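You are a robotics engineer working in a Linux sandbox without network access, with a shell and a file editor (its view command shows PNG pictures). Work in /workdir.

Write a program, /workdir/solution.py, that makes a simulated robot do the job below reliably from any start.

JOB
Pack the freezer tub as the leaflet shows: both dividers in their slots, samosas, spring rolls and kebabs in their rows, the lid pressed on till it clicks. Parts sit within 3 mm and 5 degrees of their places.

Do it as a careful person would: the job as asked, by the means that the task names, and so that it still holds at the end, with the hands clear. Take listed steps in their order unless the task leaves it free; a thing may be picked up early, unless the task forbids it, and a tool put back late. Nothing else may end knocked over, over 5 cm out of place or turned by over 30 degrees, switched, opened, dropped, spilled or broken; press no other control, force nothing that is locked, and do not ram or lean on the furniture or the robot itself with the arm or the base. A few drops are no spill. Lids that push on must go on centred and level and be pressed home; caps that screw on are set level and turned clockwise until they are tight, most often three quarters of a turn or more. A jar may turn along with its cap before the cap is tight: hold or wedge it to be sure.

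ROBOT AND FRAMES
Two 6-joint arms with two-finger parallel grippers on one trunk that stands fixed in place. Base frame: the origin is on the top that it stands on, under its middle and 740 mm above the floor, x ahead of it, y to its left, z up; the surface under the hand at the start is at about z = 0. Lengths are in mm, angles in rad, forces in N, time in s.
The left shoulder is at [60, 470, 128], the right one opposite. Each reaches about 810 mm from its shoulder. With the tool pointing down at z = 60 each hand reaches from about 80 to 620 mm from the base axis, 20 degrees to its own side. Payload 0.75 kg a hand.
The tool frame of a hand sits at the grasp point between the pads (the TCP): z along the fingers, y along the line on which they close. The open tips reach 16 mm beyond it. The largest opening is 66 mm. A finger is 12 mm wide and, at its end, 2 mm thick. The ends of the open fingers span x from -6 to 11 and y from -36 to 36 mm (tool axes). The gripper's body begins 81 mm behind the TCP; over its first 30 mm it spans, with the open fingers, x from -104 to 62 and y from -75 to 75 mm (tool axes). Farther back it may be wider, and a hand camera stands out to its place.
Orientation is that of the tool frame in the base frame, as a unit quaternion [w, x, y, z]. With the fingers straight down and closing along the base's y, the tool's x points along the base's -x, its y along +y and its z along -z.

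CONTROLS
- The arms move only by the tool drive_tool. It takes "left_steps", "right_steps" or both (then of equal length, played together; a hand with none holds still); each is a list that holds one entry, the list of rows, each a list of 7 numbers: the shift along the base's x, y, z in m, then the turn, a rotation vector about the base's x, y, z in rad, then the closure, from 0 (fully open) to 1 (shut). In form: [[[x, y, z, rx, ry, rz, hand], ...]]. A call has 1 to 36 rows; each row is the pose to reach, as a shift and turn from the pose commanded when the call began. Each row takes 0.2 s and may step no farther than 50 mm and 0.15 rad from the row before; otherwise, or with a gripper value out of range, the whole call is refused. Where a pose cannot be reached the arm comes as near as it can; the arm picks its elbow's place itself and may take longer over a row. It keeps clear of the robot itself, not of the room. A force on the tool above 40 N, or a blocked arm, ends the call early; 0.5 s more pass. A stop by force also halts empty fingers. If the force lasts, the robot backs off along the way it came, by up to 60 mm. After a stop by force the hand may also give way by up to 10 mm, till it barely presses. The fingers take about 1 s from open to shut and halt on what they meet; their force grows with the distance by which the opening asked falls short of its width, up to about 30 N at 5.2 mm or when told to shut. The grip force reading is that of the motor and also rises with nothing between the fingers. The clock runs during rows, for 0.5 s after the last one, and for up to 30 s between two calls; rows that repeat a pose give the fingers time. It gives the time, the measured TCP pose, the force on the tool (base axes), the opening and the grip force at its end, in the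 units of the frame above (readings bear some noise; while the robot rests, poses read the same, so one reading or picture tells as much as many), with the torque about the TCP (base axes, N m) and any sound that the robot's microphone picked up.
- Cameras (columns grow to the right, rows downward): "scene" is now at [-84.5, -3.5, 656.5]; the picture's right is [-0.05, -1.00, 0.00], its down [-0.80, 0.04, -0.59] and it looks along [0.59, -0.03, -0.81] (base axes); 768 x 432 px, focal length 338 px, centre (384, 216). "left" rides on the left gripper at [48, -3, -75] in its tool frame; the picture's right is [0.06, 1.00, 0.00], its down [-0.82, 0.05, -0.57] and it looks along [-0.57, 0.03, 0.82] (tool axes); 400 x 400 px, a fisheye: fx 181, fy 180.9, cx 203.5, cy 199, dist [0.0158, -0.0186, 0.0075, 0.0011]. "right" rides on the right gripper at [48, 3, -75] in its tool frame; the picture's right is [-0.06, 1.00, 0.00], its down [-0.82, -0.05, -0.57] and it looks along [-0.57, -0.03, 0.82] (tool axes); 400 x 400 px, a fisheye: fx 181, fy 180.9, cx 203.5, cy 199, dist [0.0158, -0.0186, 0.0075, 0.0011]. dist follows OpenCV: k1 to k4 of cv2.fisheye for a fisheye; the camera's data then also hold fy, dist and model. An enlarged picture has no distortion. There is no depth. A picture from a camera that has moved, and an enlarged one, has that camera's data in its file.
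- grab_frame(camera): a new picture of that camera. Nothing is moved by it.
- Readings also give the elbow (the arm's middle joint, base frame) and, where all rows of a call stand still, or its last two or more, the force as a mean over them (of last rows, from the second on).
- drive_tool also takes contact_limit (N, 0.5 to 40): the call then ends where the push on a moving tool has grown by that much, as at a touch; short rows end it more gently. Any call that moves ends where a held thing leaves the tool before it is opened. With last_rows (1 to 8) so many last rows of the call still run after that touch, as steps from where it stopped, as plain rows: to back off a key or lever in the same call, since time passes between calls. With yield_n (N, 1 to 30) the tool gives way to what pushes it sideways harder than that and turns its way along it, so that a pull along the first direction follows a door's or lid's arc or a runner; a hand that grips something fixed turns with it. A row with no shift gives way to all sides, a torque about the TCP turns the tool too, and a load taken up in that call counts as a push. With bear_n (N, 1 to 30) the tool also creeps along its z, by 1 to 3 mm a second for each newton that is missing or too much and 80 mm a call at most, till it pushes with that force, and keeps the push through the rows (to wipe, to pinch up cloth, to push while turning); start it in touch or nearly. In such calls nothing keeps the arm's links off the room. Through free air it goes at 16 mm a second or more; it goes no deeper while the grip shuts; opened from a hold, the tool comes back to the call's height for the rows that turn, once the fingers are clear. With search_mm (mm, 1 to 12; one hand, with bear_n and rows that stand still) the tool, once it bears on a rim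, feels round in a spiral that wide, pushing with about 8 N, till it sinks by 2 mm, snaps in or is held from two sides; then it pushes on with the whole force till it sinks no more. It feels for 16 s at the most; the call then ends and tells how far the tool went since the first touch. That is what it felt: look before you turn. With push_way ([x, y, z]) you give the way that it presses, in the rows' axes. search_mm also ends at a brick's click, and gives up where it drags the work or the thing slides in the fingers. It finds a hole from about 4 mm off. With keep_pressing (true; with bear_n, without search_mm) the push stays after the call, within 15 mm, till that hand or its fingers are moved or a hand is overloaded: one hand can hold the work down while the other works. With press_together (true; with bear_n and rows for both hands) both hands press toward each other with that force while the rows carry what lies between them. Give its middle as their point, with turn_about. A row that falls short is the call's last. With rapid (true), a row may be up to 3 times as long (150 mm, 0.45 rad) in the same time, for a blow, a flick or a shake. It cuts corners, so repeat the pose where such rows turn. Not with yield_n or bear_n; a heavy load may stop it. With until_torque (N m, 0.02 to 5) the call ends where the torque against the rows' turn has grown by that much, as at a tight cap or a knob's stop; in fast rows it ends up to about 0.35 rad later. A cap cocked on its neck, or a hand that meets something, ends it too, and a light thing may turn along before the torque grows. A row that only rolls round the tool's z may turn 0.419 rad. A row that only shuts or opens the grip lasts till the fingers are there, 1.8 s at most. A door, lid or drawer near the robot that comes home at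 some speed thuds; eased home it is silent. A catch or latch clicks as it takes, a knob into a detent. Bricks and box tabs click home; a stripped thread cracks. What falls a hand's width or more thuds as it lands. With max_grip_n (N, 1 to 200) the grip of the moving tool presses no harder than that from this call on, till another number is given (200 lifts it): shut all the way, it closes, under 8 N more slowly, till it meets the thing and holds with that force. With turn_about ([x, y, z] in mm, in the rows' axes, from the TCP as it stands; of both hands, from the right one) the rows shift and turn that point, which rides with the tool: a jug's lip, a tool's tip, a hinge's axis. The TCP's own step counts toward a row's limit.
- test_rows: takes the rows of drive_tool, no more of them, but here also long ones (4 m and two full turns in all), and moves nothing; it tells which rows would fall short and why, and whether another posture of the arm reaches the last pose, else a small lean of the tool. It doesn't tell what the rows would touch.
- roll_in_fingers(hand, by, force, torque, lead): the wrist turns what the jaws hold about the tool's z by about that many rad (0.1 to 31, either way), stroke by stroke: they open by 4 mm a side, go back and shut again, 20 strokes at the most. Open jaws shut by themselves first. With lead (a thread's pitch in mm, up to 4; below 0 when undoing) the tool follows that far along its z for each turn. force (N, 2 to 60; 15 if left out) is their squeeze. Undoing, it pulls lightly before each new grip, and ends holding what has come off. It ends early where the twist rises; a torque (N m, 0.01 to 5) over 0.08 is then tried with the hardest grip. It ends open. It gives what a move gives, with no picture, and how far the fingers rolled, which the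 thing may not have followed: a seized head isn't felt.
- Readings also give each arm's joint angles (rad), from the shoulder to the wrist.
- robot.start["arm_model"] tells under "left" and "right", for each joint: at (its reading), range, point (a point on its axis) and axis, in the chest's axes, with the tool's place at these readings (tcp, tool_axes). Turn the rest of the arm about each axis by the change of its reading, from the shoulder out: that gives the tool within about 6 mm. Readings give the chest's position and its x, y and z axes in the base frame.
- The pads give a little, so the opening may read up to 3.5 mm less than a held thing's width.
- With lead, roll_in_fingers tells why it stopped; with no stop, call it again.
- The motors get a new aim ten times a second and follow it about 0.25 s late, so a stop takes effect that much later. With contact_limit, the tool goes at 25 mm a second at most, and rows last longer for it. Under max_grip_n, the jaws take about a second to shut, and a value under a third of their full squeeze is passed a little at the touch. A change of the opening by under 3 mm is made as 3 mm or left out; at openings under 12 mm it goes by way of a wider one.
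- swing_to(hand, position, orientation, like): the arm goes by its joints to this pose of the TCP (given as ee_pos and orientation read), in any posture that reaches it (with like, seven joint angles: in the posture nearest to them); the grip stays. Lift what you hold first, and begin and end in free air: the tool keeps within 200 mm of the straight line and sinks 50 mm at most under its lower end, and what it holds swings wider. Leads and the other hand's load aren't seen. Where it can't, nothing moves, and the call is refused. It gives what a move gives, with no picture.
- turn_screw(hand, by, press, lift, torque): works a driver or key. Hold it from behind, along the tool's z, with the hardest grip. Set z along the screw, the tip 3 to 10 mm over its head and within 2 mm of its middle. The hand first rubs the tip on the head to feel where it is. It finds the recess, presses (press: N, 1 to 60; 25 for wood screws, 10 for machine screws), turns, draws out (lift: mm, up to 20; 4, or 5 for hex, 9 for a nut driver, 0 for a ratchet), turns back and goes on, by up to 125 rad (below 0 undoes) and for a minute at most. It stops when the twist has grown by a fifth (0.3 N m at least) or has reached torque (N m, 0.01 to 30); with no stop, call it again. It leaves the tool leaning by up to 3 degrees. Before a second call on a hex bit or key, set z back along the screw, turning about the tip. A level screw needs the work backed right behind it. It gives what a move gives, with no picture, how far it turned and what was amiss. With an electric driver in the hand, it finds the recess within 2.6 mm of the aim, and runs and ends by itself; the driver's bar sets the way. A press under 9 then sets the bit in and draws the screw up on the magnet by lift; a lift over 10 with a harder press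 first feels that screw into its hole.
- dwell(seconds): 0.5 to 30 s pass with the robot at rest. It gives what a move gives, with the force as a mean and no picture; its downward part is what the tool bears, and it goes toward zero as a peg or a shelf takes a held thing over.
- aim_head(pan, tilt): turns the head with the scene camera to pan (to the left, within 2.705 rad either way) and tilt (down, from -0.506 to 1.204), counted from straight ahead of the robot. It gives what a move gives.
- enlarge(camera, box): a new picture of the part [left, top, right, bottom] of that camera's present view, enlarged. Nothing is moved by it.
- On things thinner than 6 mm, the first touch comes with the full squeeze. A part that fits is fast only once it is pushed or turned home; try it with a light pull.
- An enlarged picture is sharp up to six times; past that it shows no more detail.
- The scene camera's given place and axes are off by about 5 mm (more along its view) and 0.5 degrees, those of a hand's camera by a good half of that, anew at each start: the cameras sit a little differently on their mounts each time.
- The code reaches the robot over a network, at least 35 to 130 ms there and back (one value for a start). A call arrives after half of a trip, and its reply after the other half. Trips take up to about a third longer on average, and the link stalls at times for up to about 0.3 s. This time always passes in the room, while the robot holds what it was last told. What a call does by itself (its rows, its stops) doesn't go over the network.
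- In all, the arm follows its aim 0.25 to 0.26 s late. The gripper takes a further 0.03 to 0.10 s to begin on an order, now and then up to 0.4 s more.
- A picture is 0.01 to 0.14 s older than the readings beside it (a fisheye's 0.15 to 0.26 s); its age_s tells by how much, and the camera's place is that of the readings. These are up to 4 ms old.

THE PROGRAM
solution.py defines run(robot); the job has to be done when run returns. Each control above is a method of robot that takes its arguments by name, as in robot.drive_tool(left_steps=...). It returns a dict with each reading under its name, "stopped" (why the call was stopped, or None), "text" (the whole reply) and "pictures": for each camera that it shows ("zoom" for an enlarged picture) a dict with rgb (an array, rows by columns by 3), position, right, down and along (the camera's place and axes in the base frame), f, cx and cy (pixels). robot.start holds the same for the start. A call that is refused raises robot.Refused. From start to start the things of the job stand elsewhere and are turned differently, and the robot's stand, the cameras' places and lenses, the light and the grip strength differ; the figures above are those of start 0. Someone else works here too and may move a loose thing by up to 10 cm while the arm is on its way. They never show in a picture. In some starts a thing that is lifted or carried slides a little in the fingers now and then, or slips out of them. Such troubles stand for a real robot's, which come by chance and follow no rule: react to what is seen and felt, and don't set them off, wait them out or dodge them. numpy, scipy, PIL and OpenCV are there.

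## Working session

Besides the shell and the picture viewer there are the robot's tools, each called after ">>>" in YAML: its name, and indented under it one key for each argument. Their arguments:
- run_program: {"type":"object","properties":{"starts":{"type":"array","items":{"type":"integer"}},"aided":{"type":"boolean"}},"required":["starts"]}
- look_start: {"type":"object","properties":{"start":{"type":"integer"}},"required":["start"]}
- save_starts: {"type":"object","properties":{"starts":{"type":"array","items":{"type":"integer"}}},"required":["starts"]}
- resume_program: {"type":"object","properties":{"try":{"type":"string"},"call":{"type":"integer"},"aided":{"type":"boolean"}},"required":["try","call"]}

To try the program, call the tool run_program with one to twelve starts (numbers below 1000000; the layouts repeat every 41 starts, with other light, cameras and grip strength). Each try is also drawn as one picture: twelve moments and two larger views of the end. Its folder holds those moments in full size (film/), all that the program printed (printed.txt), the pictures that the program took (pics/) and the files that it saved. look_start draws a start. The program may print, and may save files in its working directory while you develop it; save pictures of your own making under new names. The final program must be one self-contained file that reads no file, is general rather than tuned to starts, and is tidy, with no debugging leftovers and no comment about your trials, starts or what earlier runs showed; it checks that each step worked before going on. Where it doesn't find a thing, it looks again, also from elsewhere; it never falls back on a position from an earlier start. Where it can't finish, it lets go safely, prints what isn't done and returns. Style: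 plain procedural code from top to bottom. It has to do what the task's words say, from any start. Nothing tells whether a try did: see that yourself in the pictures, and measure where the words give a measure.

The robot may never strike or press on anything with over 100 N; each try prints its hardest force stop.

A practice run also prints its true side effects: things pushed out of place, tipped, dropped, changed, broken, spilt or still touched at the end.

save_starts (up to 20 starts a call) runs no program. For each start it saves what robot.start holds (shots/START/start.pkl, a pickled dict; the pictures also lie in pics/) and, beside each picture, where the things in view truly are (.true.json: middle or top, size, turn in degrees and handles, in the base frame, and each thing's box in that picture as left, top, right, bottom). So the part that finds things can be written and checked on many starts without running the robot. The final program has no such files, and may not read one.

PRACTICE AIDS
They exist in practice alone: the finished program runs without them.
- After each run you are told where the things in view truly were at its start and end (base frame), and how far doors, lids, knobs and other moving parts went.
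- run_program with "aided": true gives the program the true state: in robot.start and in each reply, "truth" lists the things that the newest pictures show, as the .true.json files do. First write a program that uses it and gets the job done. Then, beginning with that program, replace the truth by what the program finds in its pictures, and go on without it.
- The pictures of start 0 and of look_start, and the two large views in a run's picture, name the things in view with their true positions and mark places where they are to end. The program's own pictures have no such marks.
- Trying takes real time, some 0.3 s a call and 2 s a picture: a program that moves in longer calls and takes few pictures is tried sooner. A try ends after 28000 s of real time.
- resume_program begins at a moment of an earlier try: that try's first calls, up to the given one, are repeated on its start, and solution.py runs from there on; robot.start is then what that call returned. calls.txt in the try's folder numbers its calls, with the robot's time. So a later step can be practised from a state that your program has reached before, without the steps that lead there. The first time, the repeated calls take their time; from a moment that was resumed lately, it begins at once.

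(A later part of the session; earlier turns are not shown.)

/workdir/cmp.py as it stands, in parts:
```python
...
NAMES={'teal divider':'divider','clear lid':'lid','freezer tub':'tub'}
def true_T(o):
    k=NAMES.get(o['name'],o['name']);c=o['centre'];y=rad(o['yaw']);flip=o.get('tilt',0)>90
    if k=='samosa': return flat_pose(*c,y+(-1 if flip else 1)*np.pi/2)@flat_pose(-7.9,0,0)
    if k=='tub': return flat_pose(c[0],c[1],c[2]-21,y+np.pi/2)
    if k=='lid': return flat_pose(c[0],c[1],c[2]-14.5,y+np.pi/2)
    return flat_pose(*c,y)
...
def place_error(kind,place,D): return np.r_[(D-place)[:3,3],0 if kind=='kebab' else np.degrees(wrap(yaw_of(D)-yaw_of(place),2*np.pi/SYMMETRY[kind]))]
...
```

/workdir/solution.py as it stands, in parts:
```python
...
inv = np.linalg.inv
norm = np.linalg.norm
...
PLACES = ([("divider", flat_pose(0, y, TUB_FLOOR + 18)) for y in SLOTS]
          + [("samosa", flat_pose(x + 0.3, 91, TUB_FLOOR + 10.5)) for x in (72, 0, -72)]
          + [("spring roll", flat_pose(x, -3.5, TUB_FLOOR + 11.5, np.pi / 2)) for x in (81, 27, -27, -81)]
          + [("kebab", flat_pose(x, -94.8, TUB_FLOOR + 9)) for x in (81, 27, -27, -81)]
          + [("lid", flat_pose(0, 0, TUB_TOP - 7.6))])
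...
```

>>> run_program:
  starts: [82,84,86,88,89,90,92,93,95,97,99,101]

```text
start 82: the program ran to its end; ended at 1179 s after 708 calls; force stops 0; side effects: none; picture: runs/031_start82/film.png
truly, at the start (base frame, mm): freezer tub middle [402.0, -8.0, 33.0], turned -90.0 degrees; teal divider middle [245.0, -8.0, 38.0], turned -90.0 degrees; teal divider middle [205.0, -8.0, 38.0], turned -90.0 degrees; samosa middle [146.0, 318.0, 11.0], turned -133.0 degrees; samosa middle [397.0, 280.0, 23.0], turned -31.0 degrees; samosa middle [534.0, 360.0, 14.0], turned 36.0 degrees; spring roll middle [435.0, 380.0, 24.0], turned -87.0 degrees; spring roll middle [355.0, 393.0, 24.0], turned -88.0 degrees; spring roll middle [153.0, 148.0, 12.0], turned -115.0 degrees; spring roll middle [306.0, 267.0, 24.0], turned -93.0 degrees; kebab middle [465.0, 187.0, 21.0], turned -90.0 degrees; kebab middle [385.0, 187.0, 21.0], turned -20.0 degrees; kebab middle [155.0, 63.0, 9.0], turned 179.0 degrees; kebab middle [237.0, 274.0, 21.0], turned -31.0 degrees; clear lid middle [378.0, -304.0, 27.0], turned 0.0 degrees; yellow napkin middle [386.0, -594.0, 18.0], its own corners [[355.0, -617.0, 1.0], [272.0, -558.0, 13.0], [461.0, -622.0, 18.0], [483.0, -660.0, 1.0]], 20% lying open
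truly, at the end (base frame, mm): freezer tub middle [405.0, -6.0, 33.0], turned -89.0 degrees; teal divider middle [404.0, 42.0, 34.0], turned 1.0 degrees; teal divider middle [406.0, -63.0, 34.0], turned -179.0 degrees; samosa middle [401.0, 91.0, 27.0], turned 31.0 degrees; samosa middle [482.0, 85.0, 27.0], turned -89.0 degrees; samosa middle [328.0, 77.0, 27.0], turned 151.0 degrees; spring roll middle [433.0, -10.0, 28.0], turned -90.0 degrees; spring roll middle [378.0, -10.0, 28.0], turned -89.0 degrees; spring roll middle [487.0, -8.0, 28.0], turned -90.0 degrees; spring roll middle [325.0, -11.0, 28.0], turned -89.0 degrees; kebab middle [379.0, -102.0, 25.0], turned 165.0 degrees; kebab middle [325.0, -102.0, 25.0], turned 55.0 degrees; kebab middle [487.0, -100.0, 25.0], turned 179.0 degrees; kebab middle [434.0, -101.0, 25.0], turned -91.0 degrees; clear lid middle [405.0, -6.0, 61.0], turned 91.0 degrees; yellow napkin middle [386.0, -594.0, 18.0], its own corners [[355.0, -617.0, 1.0], [272.0, -558.0, 13.0], [461.0, -622.0, 18.0], [483.0, -660.0, 1.0]], 20% lying open
The tub is packed and closed.

start 84: the program ran to its end; ended at 1061 s after 609 calls; force stops 0; side effects: none; picture: runs/031_start84/film.png
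truly, at the start (base frame, mm): freezer tub middle [402.0, -8.0, 33.0], turned -90.0 degrees; teal divider middle [245.0, -8.0, 38.0], turned -90.0 degrees; teal divider middle [205.0, -8.0, 38.0], turned -90.0 degrees; samosa middle [253.0, 276.0, 23.0], turned -82.0 degrees; samosa middle [366.0, 291.0, 23.0], turned 27.0 degrees; samosa middle [468.0, 317.0, 23.0], turned 77.0 degrees; spring roll middle [516.0, 419.0, 24.0], turned -102.0 degrees; spring roll middle [552.0, 287.0, 12.0], turned 107.0 degrees; spring roll middle [271.0, 386.0, 24.0], turned -88.0 degrees; spring roll middle [132.0, 306.0, 12.0], turned 61.0 degrees; kebab middle [465.0, 187.0, 21.0], turned -90.0 degrees; kebab middle [396.0, 173.0, 21.0], turned -112.0 degrees; kebab middle [116.0, 177.0, 9.0], turned 69.0 degrees; kebab middle [140.0, 22.0, 9.0], turned -119.0 degrees; clear lid middle [309.0, -293.0, 27.0], turned 180.0 degrees; yellow napkin middle [386.0, -594.0, 18.0], its own corners [[355.0, -617.0, 1.0], [272.0, -558.0, 13.0], [461.0, -622.0, 18.0], [483.0, -660.0, 1.0]], 20% lying open
truly, at the end (base frame, mm): freezer tub middle [402.0, -7.0, 33.0], turned -90.0 degrees; teal divider middle [402.0, -63.0, 34.0], turned -180.0 degrees; teal divider middle [403.0, 42.0, 34.0], turned 0.0 degrees; samosa middle [339.0, 84.0, 27.0], turned -90.0 degrees; samosa middle [471.0, 90.0, 27.0], turned 29.0 degrees; samosa middle [398.0, 91.0, 27.0], turned 30.0 degrees; spring roll middle [483.0, -10.0, 28.0], turned 90.0 degrees; spring roll middle [429.0, -11.0, 28.0], turned 91.0 degrees; spring roll middle [376.0, -10.0, 28.0], turned -90.0 degrees; spring roll middle [322.0, -12.0, 28.0], turned 90.0 degrees; kebab middle [376.0, -102.0, 25.0], turned 166.0 degrees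; kebab middle [322.0, -101.0, 25.0], turned -37.0 degrees; kebab middle [429.0, -101.0, 25.0], turned 84.0 degrees; kebab middle [483.0, -101.0, 25.0], turned -118.0 degrees; clear lid middle [402.0, -7.0, 61.0], turned -90.0 degrees; yellow napkin middle [386.0, -594.0, 18.0], its own corners [[355.0, -617.0, 1.0], [272.0, -558.0, 13.0], [461.0, -622.0, 18.0], [483.0, -660.0, 1.0]], 20% lying open
The tub is packed and closed.

start 86: the program ran to its end; ended at 1438 s after 813 calls; force stops 0; side effects: none; picture: runs/031_start86/film.png
truly, at the start (base frame, mm): freezer tub middle [402.0, -58.0, 33.0], turned -90.0 degrees; teal divider middle [245.0, -58.0, 38.0], turned -90.0 degrees; teal divider middle [205.0, -58.0, 38.0], turned -90.0 degrees; samosa middle [126.0, 314.0, 11.0], turned -37.0 degrees; samosa middle [353.0, 223.0, 23.0], turned -102.0 degrees; samosa middle [453.0, 226.0, 23.0], turned -86.0 degrees; spring roll middle [396.0, 335.0, 24.0], turned 143.0 degrees; spring roll middle [538.0, 255.0, 19.0], turned 55.0 degrees; spring roll middle [272.0, 359.0, 24.0], turned -91.0 degrees; spring roll middle [288.0, 154.0, 24.0], turned 180.0 degrees; kebab middle [454.0, 136.0, 21.0], turned 93.0 degrees; kebab middle [385.0, 137.0, 21.0], turned -20.0 degrees; kebab middle [155.0, 209.0, 9.0], turned -139.0 degrees; kebab middle [199.0, 101.0, 21.0], turned -63.0 degrees; clear lid middle [350.0, -350.0, 27.0], turned 0.0 degrees; white divider holder middle [225.0, -58.0, 22.0], turned -90.0 degrees
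truly, at the end (base frame, mm): freezer tub middle [404.0, -57.0, 33.0], turned -90.0 degrees; teal divider middle [404.0, -8.0, 34.0], turned -180.0 degrees; teal divider middle [404.0, -113.0, 34.0], turned -180.0 degrees; samosa middle [400.0, 26.0, 27.0], turned 151.0 degrees; samosa middle [471.0, 41.0, 27.0], turned 29.0 degrees; samosa middle [328.0, 26.0, 27.0], turned 151.0 degrees; spring roll middle [376.0, -60.0, 28.0], turned 90.0 degrees; spring roll middle [322.0, -61.0, 28.0], turned -90.0 degrees; spring roll middle [485.0, -60.0, 28.0], turned 90.0 degrees; spring roll middle [430.0, -59.0, 28.0], turned 91.0 degrees; kebab middle [323.0, -152.0, 25.0], turned 169.0 degrees; kebab middle [430.0, -153.0, 25.0], turned -35.0 degrees; kebab middle [377.0, -153.0, 25.0], turned 60.0 degrees; kebab middle [484.0, -152.0, 25.0], turned -76.0 degrees; clear lid middle [404.0, -57.0, 61.0], turned 90.0 degrees; yellow napkin middle [386.0, -644.0, 18.0], its own corners [[355.0, -667.0, 1.0], [272.0, -608.0, 13.0], [461.0, -672.0, 18.0], [483.0, -710.0, 1.0]], 20% lying open
The tub is packed and closed.

start 88: the program ran to its end; ended at 1294 s after 755 calls; force stops 0; side effects: none; picture: runs/031_start88/film.png
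truly, at the start (base frame, mm): freezer tub middle [402.0, -8.0, 33.0], turned -90.0 degrees; teal divider middle [245.0, -8.0, 38.0], turned -90.0 degrees; teal divider middle [205.0, -8.0, 38.0], turned -90.0 degrees; samosa middle [112.0, 287.0, 11.0], turned 76.0 degrees; samosa middle [353.0, 273.0, 23.0], turned -102.0 degrees; samosa middle [452.0, 304.0, 23.0], turned -172.0 degrees; spring roll middle [515.0, 335.0, 24.0], turned -84.0 degrees; spring roll middle [368.0, 395.0, 24.0], turned -179.0 degrees; spring roll middle [257.0, 173.0, 24.0], turned -15.0 degrees; spring roll middle [187.0, 293.0, 24.0], turned 76.0 degrees; kebab middle [464.0, 171.0, 21.0], turned -135.0 degrees; kebab middle [340.0, 168.0, 21.0], turned -77.0 degrees; kebab middle [149.0, 99.0, 9.0], turned -49.0 degrees; kebab middle [206.0, 390.0, 21.0], turned -102.0 degrees; clear lid middle [350.0, -300.0, 27.0], turned 0.0 degrees; yellow napkin middle [386.0, -594.0, 18.0], its own corners [[355.0, -617.0, 1.0], [272.0, -558.0, 13.0], [461.0, -622.0, 18.0], [483.0, -660.0, 1.0]], 20% lying open
truly, at the end (base frame, mm): freezer tub middle [403.0, -7.0, 33.0], turned -90.0 degrees; teal divider middle [403.0, 42.0, 34.0], turned 0.0 degrees; teal divider middle [404.0, -63.0, 34.0], turned -180.0 degrees; samosa middle [328.0, 91.0, 27.0], turned 30.0 degrees; samosa middle [399.0, 77.0, 27.0], turned 150.0 degrees; samosa middle [472.0, 77.0, 27.0], turned 150.0 degrees; spring roll middle [377.0, -12.0, 28.0], turned -90.0 degrees; spring roll middle [483.0, -11.0, 28.0], turned 90.0 degrees; spring roll middle [431.0, -11.0, 28.0], turned -90.0 degrees; spring roll middle [322.0, -10.0, 28.0], turned 90.0 degrees; kebab middle [430.0, -103.0, 25.0], turned -165.0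 degrees; kebab middle [377.0, -103.0, 25.0], turned -121.0 degrees; kebab middle [483.0, -101.0, 25.0], turned -33.0 degrees; kebab middle [322.0, -102.0, 25.0], turned -71.0 degrees; clear lid middle [403.0, -7.0, 61.0], turned 90.0 degrees; yellow napkin middle [386.0, -594.0, 18.0], its own corners [[355.0, -617.0, 1.0], [272.0, -558.0, 13.0], [461.0, -622.0, 18.0], [483.0, -660.0, 1.0]], 20% lying open
The tub is packed and closed.

start 89: the program ran to its end; ended at 1245 s after 727 calls; force stops 1, the hardest at 44 N; side effects: none; picture: runs/031_start89/film.png
truly, at the start (base frame, mm): freezer tub middle [402.0, -58.0, 33.0], turned -90.0 degrees; teal divider middle [245.0, -58.0, 38.0], turned -90.0 degrees; teal divider middle [205.0, -58.0, 38.0], turned -90.0 degrees; samosa middle [293.0, 340.0, 23.0], turned -99.0 degrees; samosa middle [353.0, 223.0, 23.0], turned -102.0 degrees; samosa middle [453.0, 226.0, 23.0], turned -86.0 degrees; spring roll middle [450.0, 344.0, 24.0], turned -37.0 degrees; spring roll middle [541.0, 318.0, 19.0], turned -55.0 degrees; spring roll middle [130.0, 139.0, 12.0], turned -36.0 degrees; spring roll middle [204.0, 377.0, 24.0], turned -47.0 degrees; kebab middle [482.0, 135.0, 21.0], turned 4.0 degrees; kebab middle [409.0, 129.0, 21.0], turned -143.0 degrees; kebab middle [232.0, 163.0, 21.0], turned -113.0 degrees; kebab middle [120.0, 58.0, 9.0], turned -86.0 degrees; clear lid middle [316.0, -403.0, 27.0], turned -169.0 degrees; yellow napkin middle [386.0, -644.0, 18.0], its own corners [[355.0, -667.0, 1.0], [272.0, -608.0, 13.0], [461.0, -672.0, 18.0], [483.0, -710.0, 1.0]], 20% lying open
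truly, at the end (base frame, mm): freezer tub middle [405.0, -53.0, 33.0], turned -90.0 degrees; teal divider middle [405.0, -4.0, 34.0], turned -180.0 degrees; teal divider middle [405.0, -109.0, 34.0], turned -180.0 degrees; samosa middle [473.0, 43.0, 27.0], turned 29.0 degrees; samosa middle [330.0, 30.0, 27.0], turned 150.0 degrees; samosa middle [414.0, 39.0, 27.0], turned -90.0 degrees; spring roll middle [432.0, -56.0, 28.0], turned -90.0 degrees; spring roll middle [324.0, -58.0, 28.0], turned 90.0 degrees; spring roll middle [486.0, -56.0, 28.0], turned -90.0 degrees; spring roll middle [378.0, -57.0, 28.0], turned 91.0 degrees; kebab middle [379.0, -148.0, 25.0], turned 139.0 degrees; kebab middle [324.0, -148.0, 25.0], turned -66.0 degrees; kebab middle [433.0, -148.0, 25.0], turned -91.0 degrees; kebab middle [485.0, -148.0, 25.0], turned -85.0 degrees; clear lid middle [405.0, -53.0, 61.0], turned -90.0 degrees; yellow napkin middle [386.0, -644.0, 18.0], its own corners [[355.0, -667.0, 1.0], [272.0, -608.0, 13.0], [461.0, -672.0, 18.0], [483.0, -710.0, 1.0]], 20% lying open
The tub is packed and closed.

start 90: the program ran to its end; ended at 1250 s after 708 calls; force stops 0; side effects: none; picture: runs/031_start90/film.png
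truly, at the start (base frame, mm): freezer tub middle [401.0, -109.0, 33.0], turned -91.0 degrees; teal divider middle [244.0, -107.0, 38.0], turned -91.0 degrees; teal divider middle [204.0, -106.0, 38.0], turned -91.0 degrees; samosa middle [233.0, 200.0, 23.0], turned -120.0 degrees; samosa middle [383.0, 185.0, 23.0], turned 98.0 degrees; samosa middle [565.0, 222.0, 10.0], turned -136.0 degrees; spring roll middle [516.0, 298.0, 24.0], turned 31.0 degrees; spring roll middle [395.0, 276.0, 24.0], turned -25.0 degrees; spring roll middle [176.0, 305.0, 22.0], turned -153.0 degrees; spring roll middle [113.0, 57.0, 12.0], turned -135.0 degrees; kebab middle [466.0, 86.0, 21.0], turned -91.0 degrees; kebab middle [386.0, 87.0, 21.0], turned -21.0 degrees; kebab middle [195.0, 92.0, 21.0], turned -8.0 degrees; kebab middle [155.0, 208.0, 9.0], turned 65.0 degrees; clear lid middle [346.0, -400.0, 27.0], turned -1.0 degrees; yellow napkin middle [386.0, -694.0, 18.0], its own corners [[355.0, -717.0, 1.0], [272.0, -658.0, 13.0], [461.0, -722.0, 18.0], [483.0, -760.0, 1.0]], 20% lying open
truly, at the end (base frame, mm): freezer tub middle [401.0, -108.0, 33.0], turned -91.0 degrees; teal divider middle [401.0, -164.0, 34.0], turned 179.0 degrees; teal divider middle [402.0, -59.0, 34.0], turned 179.0 degrees; samosa middle [470.0, -25.0, 27.0], turned 150.0 degrees; samosa middle [326.0, -10.0, 27.0], turned 29.0 degrees; samosa middle [399.0, -10.0, 26.0], turned -150.0 degrees; spring roll middle [427.0, -113.0, 28.0], turned -91.0 degrees; spring roll middle [375.0, -111.0, 28.0], turned -91.0 degrees; spring roll middle [322.0, -111.0, 28.0], turned 89.0 degrees; spring roll middle [482.0, -112.0, 28.0], turned 89.0 degrees; kebab middle [374.0, -203.0, 25.0],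 turned -122.0 degrees; kebab middle [428.0, -204.0, 25.0], turned 9.0 degrees; kebab middle [481.0, -205.0, 25.0], turned -25.0 degrees; kebab middle [320.0, -201.0, 25.0], turned -130.0 degrees; clear lid middle [401.0, -108.0, 61.0], turned 89.0 degrees; yellow napkin middle [386.0, -694.0, 18.0], its own corners [[355.0, -717.0, 1.0], [272.0, -658.0, 13.0], [461.0, -722.0, 18.0], [483.0, -760.0, 1.0]], 20% lying open
The tub is packed and closed.

start 92: the program ran to its end; ended at 1522 s after 893 calls; force stops 0; side effects: none; picture: runs/031_start92/film.png
truly, at the start (base frame, mm): freezer tub middle [402.0, -108.0, 33.0], turned -90.0 degrees; teal divider middle [245.0, -108.0, 38.0], turned -90.0 degrees; teal divider middle [205.0, -108.0, 38.0], turned -90.0 degrees; samosa middle [223.0, 153.0, 23.0], turned -154.0 degrees; samosa middle [541.0, 222.0, 12.0], turned -176.0 degrees; samosa middle [535.0, 308.0, 13.0], turned -11.0 degrees; spring roll middle [436.0, 177.0, 24.0], turned -176.0 degrees; spring roll middle [364.0, 262.0, 24.0], turned 177.0 degrees; spring roll middle [270.0, 260.0, 24.0], turned 25.0 degrees; spring roll middle [172.0, 252.0, 21.0], turned 135.0 degrees; kebab middle [465.0, 117.0, 21.0], turned 91.0 degrees; kebab middle [359.0, 101.0, 21.0], turned 106.0 degrees; kebab middle [201.0, 49.0, 21.0], turned 130.0 degrees; kebab middle [136.0, -78.0, 9.0], turned -103.0 degrees; clear lid middle [350.0, -436.0, 27.0], turned -104.0 degrees; yellow napkin middle [386.0, -694.0, 18.0], its own corners [[355.0, -717.0, 1.0], [272.0, -658.0, 13.0], [461.0, -722.0, 18.0], [483.0, -760.0, 1.0]], 20% lying open
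truly, at the end (base frame, mm): freezer tub middle [418.0, -82.0, 33.0], turned -90.0 degrees; teal divider middle [418.0, -33.0, 34.0], turned -180.0 degrees; teal divider middle [418.0, -138.0, 34.0], turned -180.0 degrees; samosa middle [487.0, 1.0, 27.0], turned 150.0 degrees; samosa middle [342.0, 2.0, 27.0], turned 150.0 degrees; samosa middle [414.0, 16.0, 27.0], turned 30.0 degrees; spring roll middle [498.0, -85.0, 28.0], turned -90.0 degrees; spring roll middle [444.0, -86.0, 28.0], turned 90.0 degrees; spring roll middle [390.0, -84.0, 28.0], turned -90.0 degrees; spring roll middle [338.0, -86.0, 28.0], turned 90.0 degrees; kebab middle [337.0, -177.0, 25.0], turned -126.0 degrees; kebab middle [392.0, -177.0, 25.0], turned 121.0 degrees; kebab middle [445.0, -177.0, 25.0], turned -170.0 degrees; kebab middle [499.0, -176.0, 25.0], turned -103.0 degrees; clear lid middle [418.0, -82.0, 61.0], turned -90.0 degrees; yellow napkin middle [386.0, -694.0, 18.0], its own corners [[355.0, -717.0, 1.0], [272.0, -658.0, 13.0], [461.0, -722.0, 18.0], [483.0, -760.0, 1.0]], 20% lying open
The tub is packed and closed.

start 93: the program ran to its end; ended at 1731 s after 1053 calls; force stops 0; side effects: none; picture: runs/031_start93/film.png
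truly, at the start (base frame, mm): freezer tub middle [402.0, -108.0, 33.0], turned -90.0 degrees; teal divider middle [245.0, -108.0, 38.0], turned -90.0 degrees; teal divider middle [205.0, -108.0, 38.0], turned -90.0 degrees; samosa middle [157.0, 329.0, 14.0], turned -98.0 degrees; samosa middle [539.0, 208.0, 13.0], turned -35.0 degrees; samosa middle [375.0, 186.0, 23.0], turned 146.0 degrees; spring roll middle [480.0, 298.0, 24.0], turned -97.0 degrees; spring roll middle [363.0, 300.0, 24.0], turned 128.0 degrees; spring roll middle [245.0, 302.0, 24.0], turned 63.0 degrees; spring roll middle [183.0, 81.0, 24.0], turned 116.0 degrees; kebab middle [465.0, 87.0, 21.0], turned -90.0 degrees; kebab middle [355.0, 88.0, 21.0], turned -44.0 degrees; kebab middle [131.0, -16.0, 9.0], turned -121.0 degrees; kebab middle [256.0, 158.0, 21.0], turned 112.0 degrees; clear lid middle [310.0, -416.0, 27.0], turned 92.0 degrees; yellow napkin middle [386.0, -694.0, 18.0], its own corners [[355.0, -717.0, 1.0], [272.0, -658.0, 13.0], [461.0, -722.0, 18.0], [483.0, -760.0, 1.0]], 20% lying open
truly, at the end (base frame, mm): freezer tub middle [401.0, -108.0, 33.0], turned -90.0 degrees; teal divider middle [402.0, -164.0, 34.0], turned 180.0 degrees; teal divider middle [401.0, -59.0, 34.0], turned 180.0 degrees; samosa middle [410.0, -18.0, 27.0], turned -91.0 degrees; samosa middle [326.0, -10.0, 27.0], turned 30.0 degrees; samosa middle [471.0, -25.0, 27.0], turned 151.0 degrees; spring roll middle [429.0, -111.0, 28.0], turned -90.0 degrees; spring roll middle [375.0, -110.0, 28.0], turned 90.0 degrees; spring roll middle [320.0, -112.0, 28.0], turned 91.0 degrees; spring roll middle [482.0, -112.0, 28.0], turned 89.0 degrees; kebab middle [320.0, -203.0, 25.0],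 turned -135.0 degrees; kebab middle [427.0, -204.0, 25.0], turned -14.0 degrees; kebab middle [482.0, -203.0, 25.0], turned -120.0 degrees; kebab middle [375.0, -203.0, 25.0], turned 129.0 degrees; clear lid middle [401.0, -108.0, 61.0], turned 90.0 degrees; yellow napkin middle [386.0, -694.0, 18.0], its own corners [[355.0, -717.0, 1.0], [272.0, -658.0, 13.0], [461.0, -722.0, 18.0], [483.0, -760.0, 1.0]], 20% lying open
The tub is packed and closed.

start 95: the program ran to its end; ended at 1297 s after 759 calls; force stops 0; side effects: none; picture: runs/031_start95/film.png
truly, at the start (base frame, mm): freezer tub middle [402.0, -58.0, 33.0], turned -90.0 degrees; teal divider middle [245.0, -58.0, 38.0], turned -90.0 degrees; teal divider middle [205.0, -58.0, 38.0], turned -90.0 degrees; samosa middle [131.0, 80.0, 11.0], turned -33.0 degrees; samosa middle [353.0, 223.0, 23.0], turned -102.0 degrees; samosa middle [453.0, 226.0, 23.0], turned -86.0 degrees; spring roll middle [370.0, 362.0, 24.0], turned 140.0 degrees; spring roll middle [540.0, 296.0, 19.0], turned 149.0 degrees; spring roll middle [234.0, 112.0, 24.0], turned 116.0 degrees; spring roll middle [198.0, 313.0, 24.0], turned 156.0 degrees; kebab middle [492.0, 157.0, 21.0], turned -96.0 degrees; kebab middle [425.0, 120.0, 21.0], turned 108.0 degrees; kebab middle [116.0, 286.0, 9.0], turned -158.0 degrees; kebab middle [173.0, 236.0, 18.0], turned 96.0 degrees; clear lid middle [350.0, -350.0, 27.0], turned 0.0 degrees; yellow napkin middle [386.0, -644.0, 18.0], its own corners [[355.0, -667.0, 1.0], [272.0, -608.0, 13.0], [461.0, -672.0, 18.0], [483.0, -710.0, 1.0]], 20% lying open
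truly, at the end (base frame, mm): freezer tub middle [402.0, -57.0, 33.0], turned -90.0 degrees; teal divider middle [402.0, -8.0, 34.0], turned 180.0 degrees; teal divider middle [402.0, -113.0, 34.0], turned 180.0 degrees; samosa middle [327.0, 41.0, 27.0], turned 30.0 degrees; samosa middle [482.0, 33.0, 27.0], turned -90.0 degrees; samosa middle [410.0, 35.0, 27.0], turned -90.0 degrees; spring roll middle [429.0, -61.0, 28.0], turned 90.0 degrees; spring roll middle [322.0, -61.0, 28.0], turned 90.0 degrees; spring roll middle [483.0, -61.0, 28.0], turned 90.0 degrees; spring roll middle [376.0, -61.0, 28.0], turned -90.0 degrees; kebab middle [429.0, -152.0, 25.0], turned 38.0 degrees; kebab middle [321.0, -152.0, 25.0], turned -178.0 degrees; kebab middle [375.0, -152.0, 25.0], turned -22.0 degrees; kebab middle [482.0, -152.0, 25.0], turned -46.0 degrees; clear lid middle [402.0, -57.0, 61.0], turned 90.0 degrees; yellow napkin middle [386.0, -644.0, 18.0], its own corners [[355.0, -667.0, 1.0], [272.0, -608.0, 13.0], [461.0, -672.0, 18.0], [483.0, -710.0, 1.0]], 20% lying open
The tub is packed and closed.

start 97: the program ran to its end; ended at 1276 s after 737 calls; force stops 0; side effects: none; picture: runs/031_start97/film.png
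truly, at the start (base frame, mm): freezer tub middle [402.0, -8.0, 33.0], turned -90.0 degrees; teal divider middle [245.0, -8.0, 38.0], turned -90.0 degrees; teal divider middle [205.0, -8.0, 38.0], turned -90.0 degrees; samosa middle [123.0, 46.0, 11.0], turned 156.0 degrees; samosa middle [359.0, 353.0, 23.0], turned 91.0 degrees; samosa middle [436.0, 393.0, 23.0], turned 95.0 degrees; spring roll middle [538.0, 376.0, 19.0], turned 38.0 degrees; spring roll middle [537.0, 292.0, 20.0], turned -176.0 degrees; spring roll middle [302.0, 470.0, 12.0], turned -6.0 degrees; spring roll middle [206.0, 336.0, 24.0], turned -108.0 degrees; kebab middle [502.0, 182.0, 21.0], turned -2.0 degrees; kebab middle [381.0, 169.0, 21.0], turned 46.0 degrees; kebab middle [163.0, 215.0, 15.0], turned 129.0 degrees; kebab middle [281.0, 330.0, 21.0], turned 50.0 degrees; clear lid middle [350.0, -300.0, 27.0], turned 0.0 degrees; yellow napkin middle [386.0, -594.0, 18.0], its own corners [[355.0, -617.0, 1.0], [272.0, -558.0, 13.0], [461.0, -622.0, 18.0], [483.0, -660.0, 1.0]], 20% lying open
truly, at the end (base frame, mm): freezer tub middle [402.0, -8.0, 33.0], turned -90.0 degrees; teal divider middle [403.0, -64.0, 34.0], turned -180.0 degrees; teal divider middle [403.0, 41.0, 34.0], turned 0.0 degrees; samosa middle [327.0, 76.0, 27.0], turned 151.0 degrees; samosa middle [399.0, 91.0, 27.0], turned 30.0 degrees; samosa middle [470.0, 90.0, 27.0], turned 29.0 degrees; spring roll middle [376.0, -13.0, 28.0], turned -90.0 degrees; spring roll middle [322.0, -12.0, 28.0], turned 90.0 degrees; spring roll middle [484.0, -10.0, 28.0], turned -90.0 degrees; spring roll middle [429.0, -12.0, 28.0], turned 90.0 degrees; kebab middle [430.0, -103.0, 25.0], turned -77.0 degrees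; kebab middle [482.0, -102.0, 25.0], turned 120.0 degrees; kebab middle [321.0, -102.0, 25.0], turned -149.0 degrees; kebab middle [375.0, -103.0, 25.0], turned -40.0 degrees; clear lid middle [402.0, -8.0, 61.0], turned 90.0 degrees; yellow napkin middle [386.0, -594.0, 18.0], its own corners [[355.0, -617.0, 1.0], [272.0, -558.0, 13.0], [461.0, -622.0, 18.0], [483.0, -660.0, 1.0]], 20% lying open
The tub is packed and closed.

start 99: the program ran to its end; ended at 1033 s after 587 calls; force stops 0; side effects: none; picture: runs/031_start99/film.png
truly, at the start (base frame, mm): freezer tub middle [402.0, -8.0, 33.0], turned -90.0 degrees; teal divider middle [245.0, -8.0, 38.0], turned -90.0 degrees; teal divider middle [205.0, -8.0, 38.0], turned -90.0 degrees; samosa middle [153.0, 279.0, 11.0], turned -83.0 degrees; samosa middle [353.0, 273.0, 23.0], turned -102.0 degrees; samosa middle [453.0, 276.0, 23.0], turned -86.0 degrees; spring roll middle [497.0, 395.0, 24.0], turned 1.0 degrees; spring roll middle [381.0, 376.0, 24.0], turned -90.0 degrees; spring roll middle [220.0, 269.0, 24.0], turned 78.0 degrees; spring roll middle [222.0, 405.0, 24.0], turned -122.0 degrees; kebab middle [451.0, 181.0, 21.0], turned 3.0 degrees; kebab middle [366.0, 190.0, 21.0], turned 132.0 degrees; kebab middle [126.0, 212.0, 9.0], turned 87.0 degrees; kebab middle [137.0, 56.0, 9.0], turned -144.0 degrees; clear lid middle [350.0, -300.0, 27.0], turned 0.0 degrees; yellow napkin middle [386.0, -594.0, 18.0], its own corners [[355.0, -617.0, 1.0], [272.0, -558.0, 13.0], [461.0, -622.0, 18.0], [483.0, -660.0, 1.0]], 20% lying open
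truly, at the end (base frame, mm): freezer tub middle [404.0, -8.0, 33.0], turned -90.0 degrees; teal divider middle [404.0, -64.0, 34.0], turned 180.0 degrees; teal divider middle [404.0, 41.0, 34.0], turned 0.0 degrees; samosa middle [328.0, 77.0, 27.0], turned 150.0 degrees; samosa middle [399.0, 77.0, 27.0], turned 150.0 degrees; samosa middle [483.0, 82.0, 27.0], turned -90.0 degrees; spring roll middle [432.0, -12.0, 28.0], turned -90.0 degrees; spring roll middle [377.0, -10.0, 28.0], turned -90.0 degrees; spring roll middle [484.0, -10.0, 28.0], turned -91.0 degrees; spring roll middle [322.0, -11.0, 28.0], turned -90.0 degrees; kebab middle [376.0, -102.0, 25.0], turned -73.0 degrees; kebab middle [322.0, -102.0, 25.0], turned -153.0 degrees; kebab middle [430.0, -102.0, 25.0], turned 87.0 degrees; kebab middle [483.0, -103.0, 25.0], turned -144.0 degrees; clear lid middle [404.0, -8.0, 61.0], turned 90.0 degrees; yellow napkin middle [386.0, -594.0, 18.0], its own corners [[355.0, -617.0, 1.0], [272.0, -558.0, 13.0], [461.0, -622.0, 18.0], [483.0, -660.0, 1.0]], 20% lying open
The tub is packed and closed.

start 101: the program ran to its end; ended at 1397 s after 834 calls; force stops 0; side effects: none; picture: runs/031_start101/film.png
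truly, at the start (base frame, mm): freezer tub middle [402.0, -108.0, 33.0], turned -90.0 degrees; teal divider middle [245.0, -108.0, 38.0], turned -90.0 degrees; teal divider middle [205.0, -108.0, 38.0], turned -90.0 degrees; samosa middle [188.0, 81.0, 23.0], turned 175.0 degrees; samosa middle [525.0, 303.0, 22.0], turned 86.0 degrees; samosa middle [532.0, 182.0, 18.0], turned 154.0 degrees; spring roll middle [418.0, 192.0, 24.0], turned 92.0 degrees; spring roll middle [414.0, 309.0, 24.0], turned 174.0 degrees; spring roll middle [260.0, 301.0, 24.0], turned 15.0 degrees; spring roll middle [118.0, 137.0, 12.0], turned -81.0 degrees; kebab middle [433.0, 70.0, 21.0], turned -175.0 degrees; kebab middle [352.0, 72.0, 21.0], turned -131.0 degrees; kebab middle [128.0, -19.0, 9.0], turned 122.0 degrees; kebab middle [131.0, 278.0, 9.0], turned 129.0 degrees; clear lid middle [350.0, -400.0, 27.0], turned 0.0 degrees; yellow napkin middle [386.0, -694.0, 18.0], its own corners [[355.0, -717.0, 1.0], [272.0, -658.0, 13.0], [461.0, -722.0, 18.0], [483.0, -760.0, 1.0]], 20% lying open
truly, at the end (base frame, mm): freezer tub middle [403.0, -107.0, 33.0], turned -90.0 degrees; teal divider middle [403.0, -163.0, 34.0], turned 180.0 degrees; teal divider middle [403.0, -58.0, 34.0], turned 180.0 degrees; samosa middle [471.0, -21.0, 27.0], turned 149.0 degrees; samosa middle [411.0, -16.0, 27.0], turned -92.0 degrees; samosa middle [327.0, -9.0, 27.0], turned 30.0 degrees; spring roll middle [376.0, -109.0, 28.0], turned 89.0 degrees; spring roll middle [429.0, -111.0, 28.0], turned 90.0 degrees; spring roll middle [322.0, -111.0, 28.0], turned -90.0 degrees; spring roll middle [482.0, -110.0, 28.0], turned 90.0 degrees; kebab middle [376.0, -203.0, 25.0], turned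 124.0 degrees; kebab middle [429.0, -203.0, 25.0], turned -116.0 degrees; kebab middle [482.0, -202.0, 25.0], turned 122.0 degrees; kebab middle [321.0, -201.0, 25.0], turned -156.0 degrees; clear lid middle [403.0, -107.0, 61.0], turned 90.0 degrees; yellow napkin middle [386.0, -694.0, 18.0], its own corners [[355.0, -717.0, 1.0], [272.0, -658.0, 13.0], [461.0, -722.0, 18.0], [483.0, -760.0, 1.0]], 20% lying open
The tub is packed and closed.
```

```bash
cd /workdir && cat > chk.py <<'EOF'
# true end positions against the places: lines "start | tub x y yaw | dividers | samosas | rolls | kebabs x y | lid x y z yaw"
from dev import *
for line in sys.stdin:
    f=[np.array(s.split(),float) for s in line.split('|')]
    if len(f)<7: continue
    tub=true_T({'name':'freezer tub','centre':[*f[1][:2],33],'yaw':f[1][2]});out=[]
    for name,rows in (('teal divider',f[2].reshape(-1,3)),('samosa',f[3].reshape(-1,3)),('spring roll',f[4].reshape(-1,3)),('kebab',np.c_[f[5].reshape(-1,2),np.zeros(4)]),('clear lid',f[6][None,[0,1,3]])):
        kind=NAMES.get(name,name);es=[];used=set()
        for x,y,yaw in rows:
            c=[(norm(e[:2]),abs(e[3]),n) for flip in ((0,180) if kind=='samosa' else (0,)) for n,(k,place) in enumerate(PLACES) if k==kind
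               for e in [place_error(kind,place,inv(tub)@true_T({'name':name,'centre':[x,y,0],'yaw':yaw,'tilt':flip}))]]
            es.append(min(c));used.add(min(c)[2])
        assert len(used)==len(rows)
        out.append('%s %.1f mm %.0f deg'%(kind[:6],max(e[0] for e in es),max(e[1] for e in es)))
    print(int(f[0][0]),' | '.join(out),'lid z',f[6][2])
EOF
python chk.py <<'EOF'
82|405 -6 -89|404 42 1 406 -63 -179|401 91 31 482 85 -89 328 77 151|433 -10 -90 378 -10 -89 487 -8 -90 325 -11 -89|379 -102 325 -102 487 -100 434 -101|405 -6 61 91
84|402 -7 -90|402 -63 -180 403 42 0|339 84 -90 471 90 29 398 91 30|483 -10 90 429 -11 91 376 -10 -90 322 -12 90|376 -102 322 -101 429 -101 483 -101|402 -7 61 -90
86|404 -57 -90|404 -8 -180 404 -113 -180|400 26 151 471 41 29 328 26 151|376 -60 90 322 -61 -90 485 -60 90 430 -59 91|323 -152 430 -153 377 -153 484 -152|404 -57 61 90
88|403 -7 -90|403 42 0 404 -63 -180|328 91 30 399 77 150 472 77 150|377 -12 -90 483 -11 90 431 -11 -90 322 -10 90|430 -103 377 -103 483 -101 322 -102|403 -7 61 90
89|405 -53 -90|405 -4 -180 405 -109 -180|473 43 29 330 30 150 414 39 -90|432 -56 -90 324 -58 90 486 -56 -90 378 -57 91|379 -148 324 -148 433 -148 485 -148|405 -53 61 -90
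90|401 -108 -91|401 -164 179 402 -59 179|470 -25 150 326 -10 29 399 -10 -150|427 -113 -91 375 -111 -91 322 -111 89 482 -112 89|374 -203 428 -204 481 -205 320 -201|401 -108 61 89
92|418 -82 -90|418 -33 -180 418 -138 -180|487 1 150 342 2 150 414 16 30|498 -85 -90 444 -86 90 390 -84 -90 338 -86 90|337 -177 392 -177 445 -177 499 -176|418 -82 61 -90
93|401 -108 -90|402 -164 180 401 -59 180|410 -18 -91 326 -10 30 471 -25 151|429 -111 -90 375 -110 90 320 -112 91 482 -112 89|320 -203 427 -204 482 -203 375 -203|401 -108 61 90
95|402 -57 -90|402 -8 180 402 -113 180|327 41 30 482 33 -90 410 35 -90|429 -61 90 322 -61 90 483 -61 90 376 -61 -90|429 -152 321 -152 375 -152 482 -152|402 -57 61 90
97|402 -8 -90|403 -64 -180 403 41 0|327 76 151 399 91 30 470 90 29|376 -13 -90 322 -12 90 484 -10 -90 429 -12 90|430 -103 482 -102 321 -102 375 -103|402 -8 61 90
99|404 -8 -90|404 -64 180 404 41 0|328 77 150 399 77 150 483 82 -90|432 -12 -90 377 -10 -90 484 -10 -91 322 -11 -90|376 -102 322 -102 430 -102 483 -103|404 -8 61 90
101|403 -107 -90|403 -163 180 403 -58 180|471 -21 149 411 -16 -92 327 -9 30|376 -109 89 429 -111 90 322 -111 -90 482 -110 90|376 -203 429 -203 482 -202 321 -201|403 -107 61 90
EOF
cp solution.py tmp/solution_031.py; head -c 600 runs/031_start89/calls.txt; echo; grep -n -i -E "stop|snap|click|thud|left the" runs/031_start89/calls.txt | cut -c1-220 | head; tail -n 22 runs/031_start89/calls.txt | cut -c1-150
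```

```text
82 divide 1.0 mm 0 deg | samosa 2.1 mm 0 deg | spring 1.4 mm 1 deg | kebab 1.0 mm 0 deg | lid 0.0 mm 0 deg lid z 61.0
84 divide 1.0 mm 0 deg | samosa 1.1 mm 1 deg | spring 1.8 mm 1 deg | kebab 1.3 mm 0 deg | lid 0.0 mm 0 deg lid z 61.0
86 divide 0.0 mm 0 deg | samosa 1.5 mm 1 deg | spring 1.8 mm 1 deg | kebab 1.6 mm 0 deg | lid 0.0 mm 0 deg lid z 61.0
88 divide 1.0 mm 0 deg | samosa 0.7 mm 0 deg | spring 1.8 mm 0 deg | kebab 1.6 mm 0 deg | lid 0.0 mm 0 deg lid z 61.0
89 divide 0.0 mm 0 deg | samosa 2.0 mm 1 deg | spring 1.5 mm 1 deg | kebab 1.0 mm 0 deg | lid 0.0 mm 0 deg lid z 61.0
90 divide 1.0 mm 0 deg | samosa 1.6 mm 1 deg | spring 2.2 mm 0 deg | kebab 1.8 mm 0 deg | lid 0.0 mm 0 deg lid z 61.0
92 divide 0.0 mm 0 deg | samosa 1.3 mm 0 deg | spring 1.8 mm 0 deg | kebab 1.0 mm 0 deg | lid 0.0 mm 0 deg lid z 61.0
93 divide 1.0 mm 0 deg | samosa 1.9 mm 1 deg | spring 1.8 mm 1 deg | kebab 1.6 mm 0 deg | lid 0.0 mm 0 deg lid z 61.0
95 divide 0.0 mm 0 deg | samosa 1.0 mm 0 deg | spring 1.1 mm 0 deg | kebab 1.0 mm 0 deg | lid 0.0 mm 0 deg lid z 61.0
97 divide 1.0 mm 0 deg | samosa 1.3 mm 1 deg | spring 1.8 mm 0 deg | kebab 1.3 mm 0 deg | lid 0.0 mm 0 deg lid z 61.0
99 divide 0.0 mm 0 deg | samosa 1.6 mm 0 deg | spring 1.8 mm 1 deg | kebab 2.0 mm 0 deg | lid 0.0 mm 0 deg lid z 61.0
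101 divide 0.0 mm 0 deg | samosa 1.8 mm 2 deg | spring 2.1 mm 1 deg | kebab 2.0 mm 0 deg | lid 0.0 mm 0 deg lid z 61.0
1 1.5 s swing_to
2 1.6 s grab_frame
3 1.6 s enlarge
4 2.8 s swing_to
5 2.9 s grab_frame
6 2.9 s enlarge
7 4.1 s aim_head
8 4.2 s grab_frame
9 4.2 s enlarge
10 4.3 s enlarge
11 5.5 s enlarge
12 10.1 s drive_tool
13 11.5 s drive_tool
14 13.2 s drive_tool
15 13.3 s enlarge
16 15.1 s drive_tool
17 15.1 s enlarge
18 15.2 s grab_frame
19 17.4 s drive_tool
20 17.4 s grab_frame
21 21.2 s drive_tool
22 21.3 s grab_frame
23 25.8 s drive_tool
24 27.0 s drive_tool
25 27.0 s grab_frame
26 30.8 s drive_tool
27 30.9 s grab_frame
28 35.4 s drive_tool
29 35.5 s grab_frame
30 40.0 s drive_tool
31 41.2 s drive_t
706 1206.6 s drive_tool
707 1206.7 s grab_frame
708 1209.2 s drive_tool
709 1210.6 s drive_tool
710 1211.9 s drive_tool
711 1213.3 s drive_tool
712 1214.7 s drive_tool
713 1216.0 s drive_tool
714 1219.0 s drive_tool
715 1220.9 s drive_tool
716 1223.3 s drive_tool
717 1225.9 s drive_tool
718 1228.6 s drive_tool
719 1231.8 s drive_tool
720 1233.2 s drive_tool
721 1234.5 s drive_tool
722 1237.5 s drive_tool
723 1242.0 s drive_tool
724 1242.8 s drive_tool
725 1244.0 s drive_tool
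726 1244.7 s swing_to
727 1244.8 s enlarge
```

View /workdir/runs/031_start89/film.png

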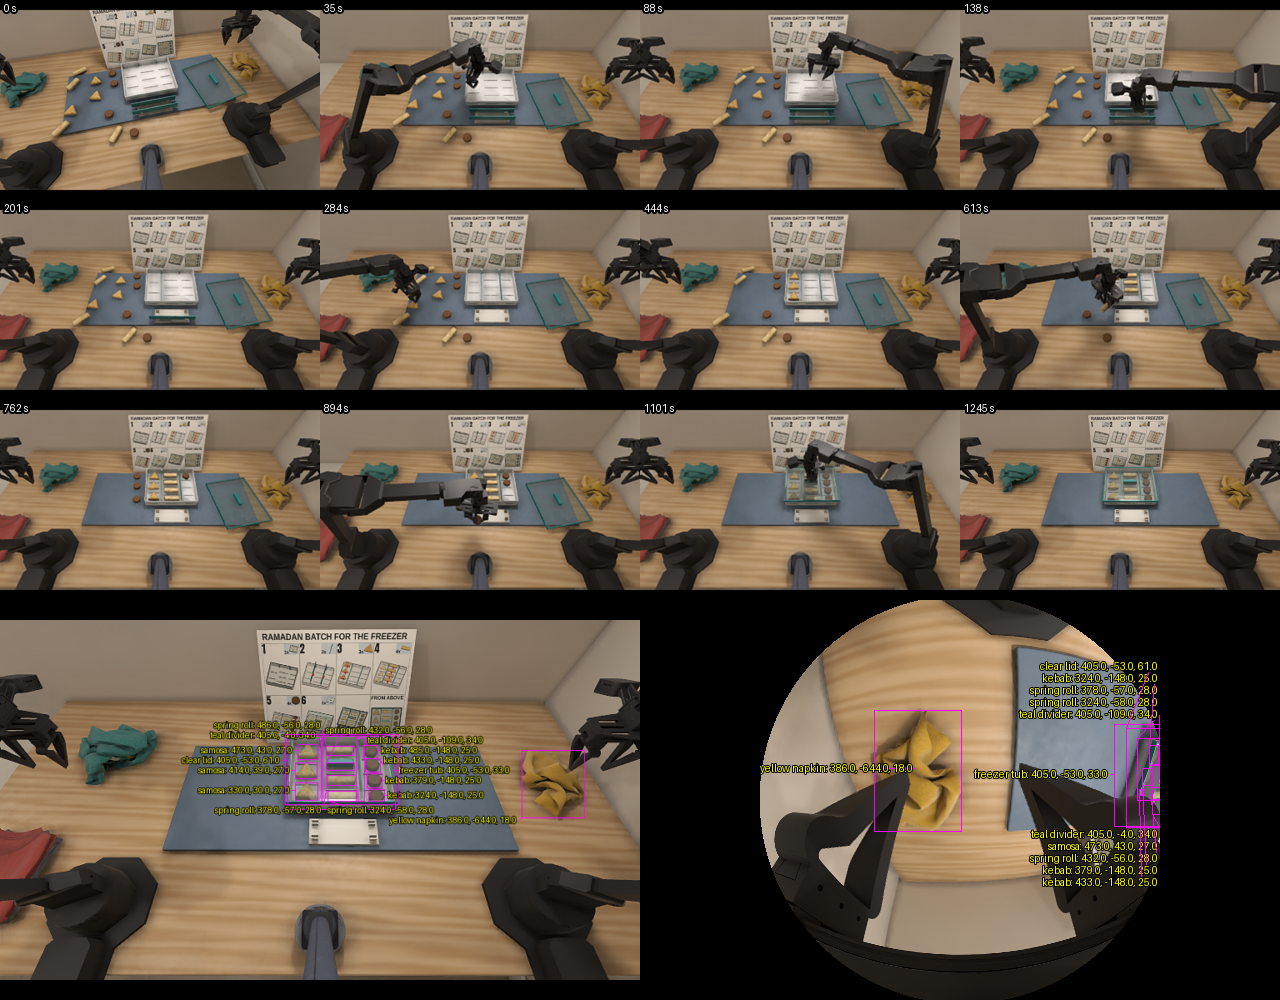

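```bash
cd /workdir && ls runs | tail -30 && ls runs/031_start89 && cat runs/031_start89/printed.txt | tail -20 && tail -120 runs/031_start89/calls.txt | cut -c1-150
```

```text
028_start50
028_start56
028_start58
028_start59
029_start41
029_start42
029_start44
029_start45
029_start47
029_start49
029_start50
029_start53
030_start44
030_start45
030_start46
030_start48
030_start49
030_start50
031_start101
031_start82
031_start84
031_start86
031_start88
031_start89
031_start90
031_start92
031_start93
031_start95
031_start97
031_start99
calls.txt
film
film.png
pics
printed.txt
solution.py
The tub is packed and closed.
608 1025.9 s enlarge
609 1026.0 s enlarge
610 1034.3 s drive_tool
611 1037.2 s drive_tool
612 1037.3 s enlarge
613 1038.7 s drive_tool
614 1040.7 s drive_tool
615 1042.0 s drive_tool
616 1043.4 s drive_tool
617 1043.5 s enlarge
618 1045.7 s drive_tool
619 1047.0 s drive_tool
620 1048.4 s drive_tool
621 1049.8 s drive_tool
622 1051.7 s drive_tool
623 1053.9 s drive_tool
624 1057.8 s drive_tool
625 1057.9 s grab_frame
626 1058.0 s enlarge
627 1060.9 s drive_tool
628 1062.2 s drive_tool
629 1063.8 s drive_tool
630 1066.6 s drive_tool
631 1071.1 s drive_tool
632 1072.1 s drive_tool
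633 1073.3 s drive_tool
634 1074.0 s swing_to
635 1074.1 s enlarge
636 1074.2 s enlarge
637 1074.2 s enlarge
638 1077.9 s drive_tool
639 1078.0 s grab_frame
640 1079.6 s drive_tool
641 1082.6 s drive_tool
642 1084.0 s drive_tool
643 1084.0 s grab_frame
644 1086.2 s drive_tool
645 1087.6 s drive_tool
646 1089.0 s drive_tool
647 1090.3 s drive_tool
648 1092.5 s drive_tool
649 1097.0 s drive_tool
650 1098.2 s drive_tool
651 1098.3 s grab_frame
652 1101.0 s drive_tool
653 1102.4 s drive_tool
654 1103.7 s drive_tool
655 1105.1 s drive_tool
656 1106.5 s drive_tool
657 1107.8 s drive_tool
658 1110.8 s drive_tool
659 1113.1 s drive_tool
660 1115.7 s drive_tool
661 1118.5 s drive_tool
662 1121.4 s drive_tool
663 1124.6 s drive_tool
664 1128.0 s drive_tool
665 1131.5 s drive_tool
666 1135.3 s drive_tool
667 1138.8 s drive_tool
668 1143.4 s drive_tool
669 1144.6 s drive_tool
670 1149.1 s drive_tool
671 1151.3 s drive_tool
672 1152.7 s drive_tool
673 1155.4 s drive_tool
674 1157.0 s drive_tool
675 1158.5 s drive_tool
676 1161.3 s drive_tool
677 1161.4 s grab_frame
678 1163.9 s drive_tool
679 1164.0 s grab_frame
680 1166.8 s drive_tool
681 1166.8 s grab_frame
682 1171.0 s drive_tool
683 1171.7 s drive_tool
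684 1172.5 s swing_to
685 1172.6 s enlarge
686 1172.7 s enlarge
687 1177.5 s enlarge
688 1177.6 s enlarge
689 1177.6 s enlarge
690 1181.0 s drive_tool
691 1181.1 s grab_frame
692 1182.5 s drive_tool
693 1185.5 s drive_tool
694 1186.8 s drive_tool
695 1186.9 s grab_frame
696 1188.7 s drive_tool
697 1190.3 s drive_tool
698 1191.8 s drive_tool
699 1193.4 s drive_tool
700 1194.8 s drive_tool
701 1196.2 s drive_tool
702 1197.6 s drive_tool
703 1198.9 s drive_tool
704 1201.1 s drive_tool
705 1205.7 s drive_tool
706 1206.6 s drive_tool
707 1206.7 s grab_frame
708 1209.2 s drive_tool
709 1210.6 s drive_tool
710 1211.9 s drive_tool
711 1213.3 s drive_tool
712 1214.7 s drive_tool
713 1216.0 s drive_tool
714 1219.0 s drive_tool
715 1220.9 s drive_tool
716 1223.3 s drive_tool
717 1225.9 s drive_tool
718 1228.6 s drive_tool
719 1231.8 s drive_tool
720 1233.2 s drive_tool
721 1234.5 s drive_tool
722 1237.5 s drive_tool
723 1242.0 s drive_tool
724 1242.8 s drive_tool
725 1244.0 s drive_tool
726 1244.7 s swing_to
727 1244.8 s enlarge
```

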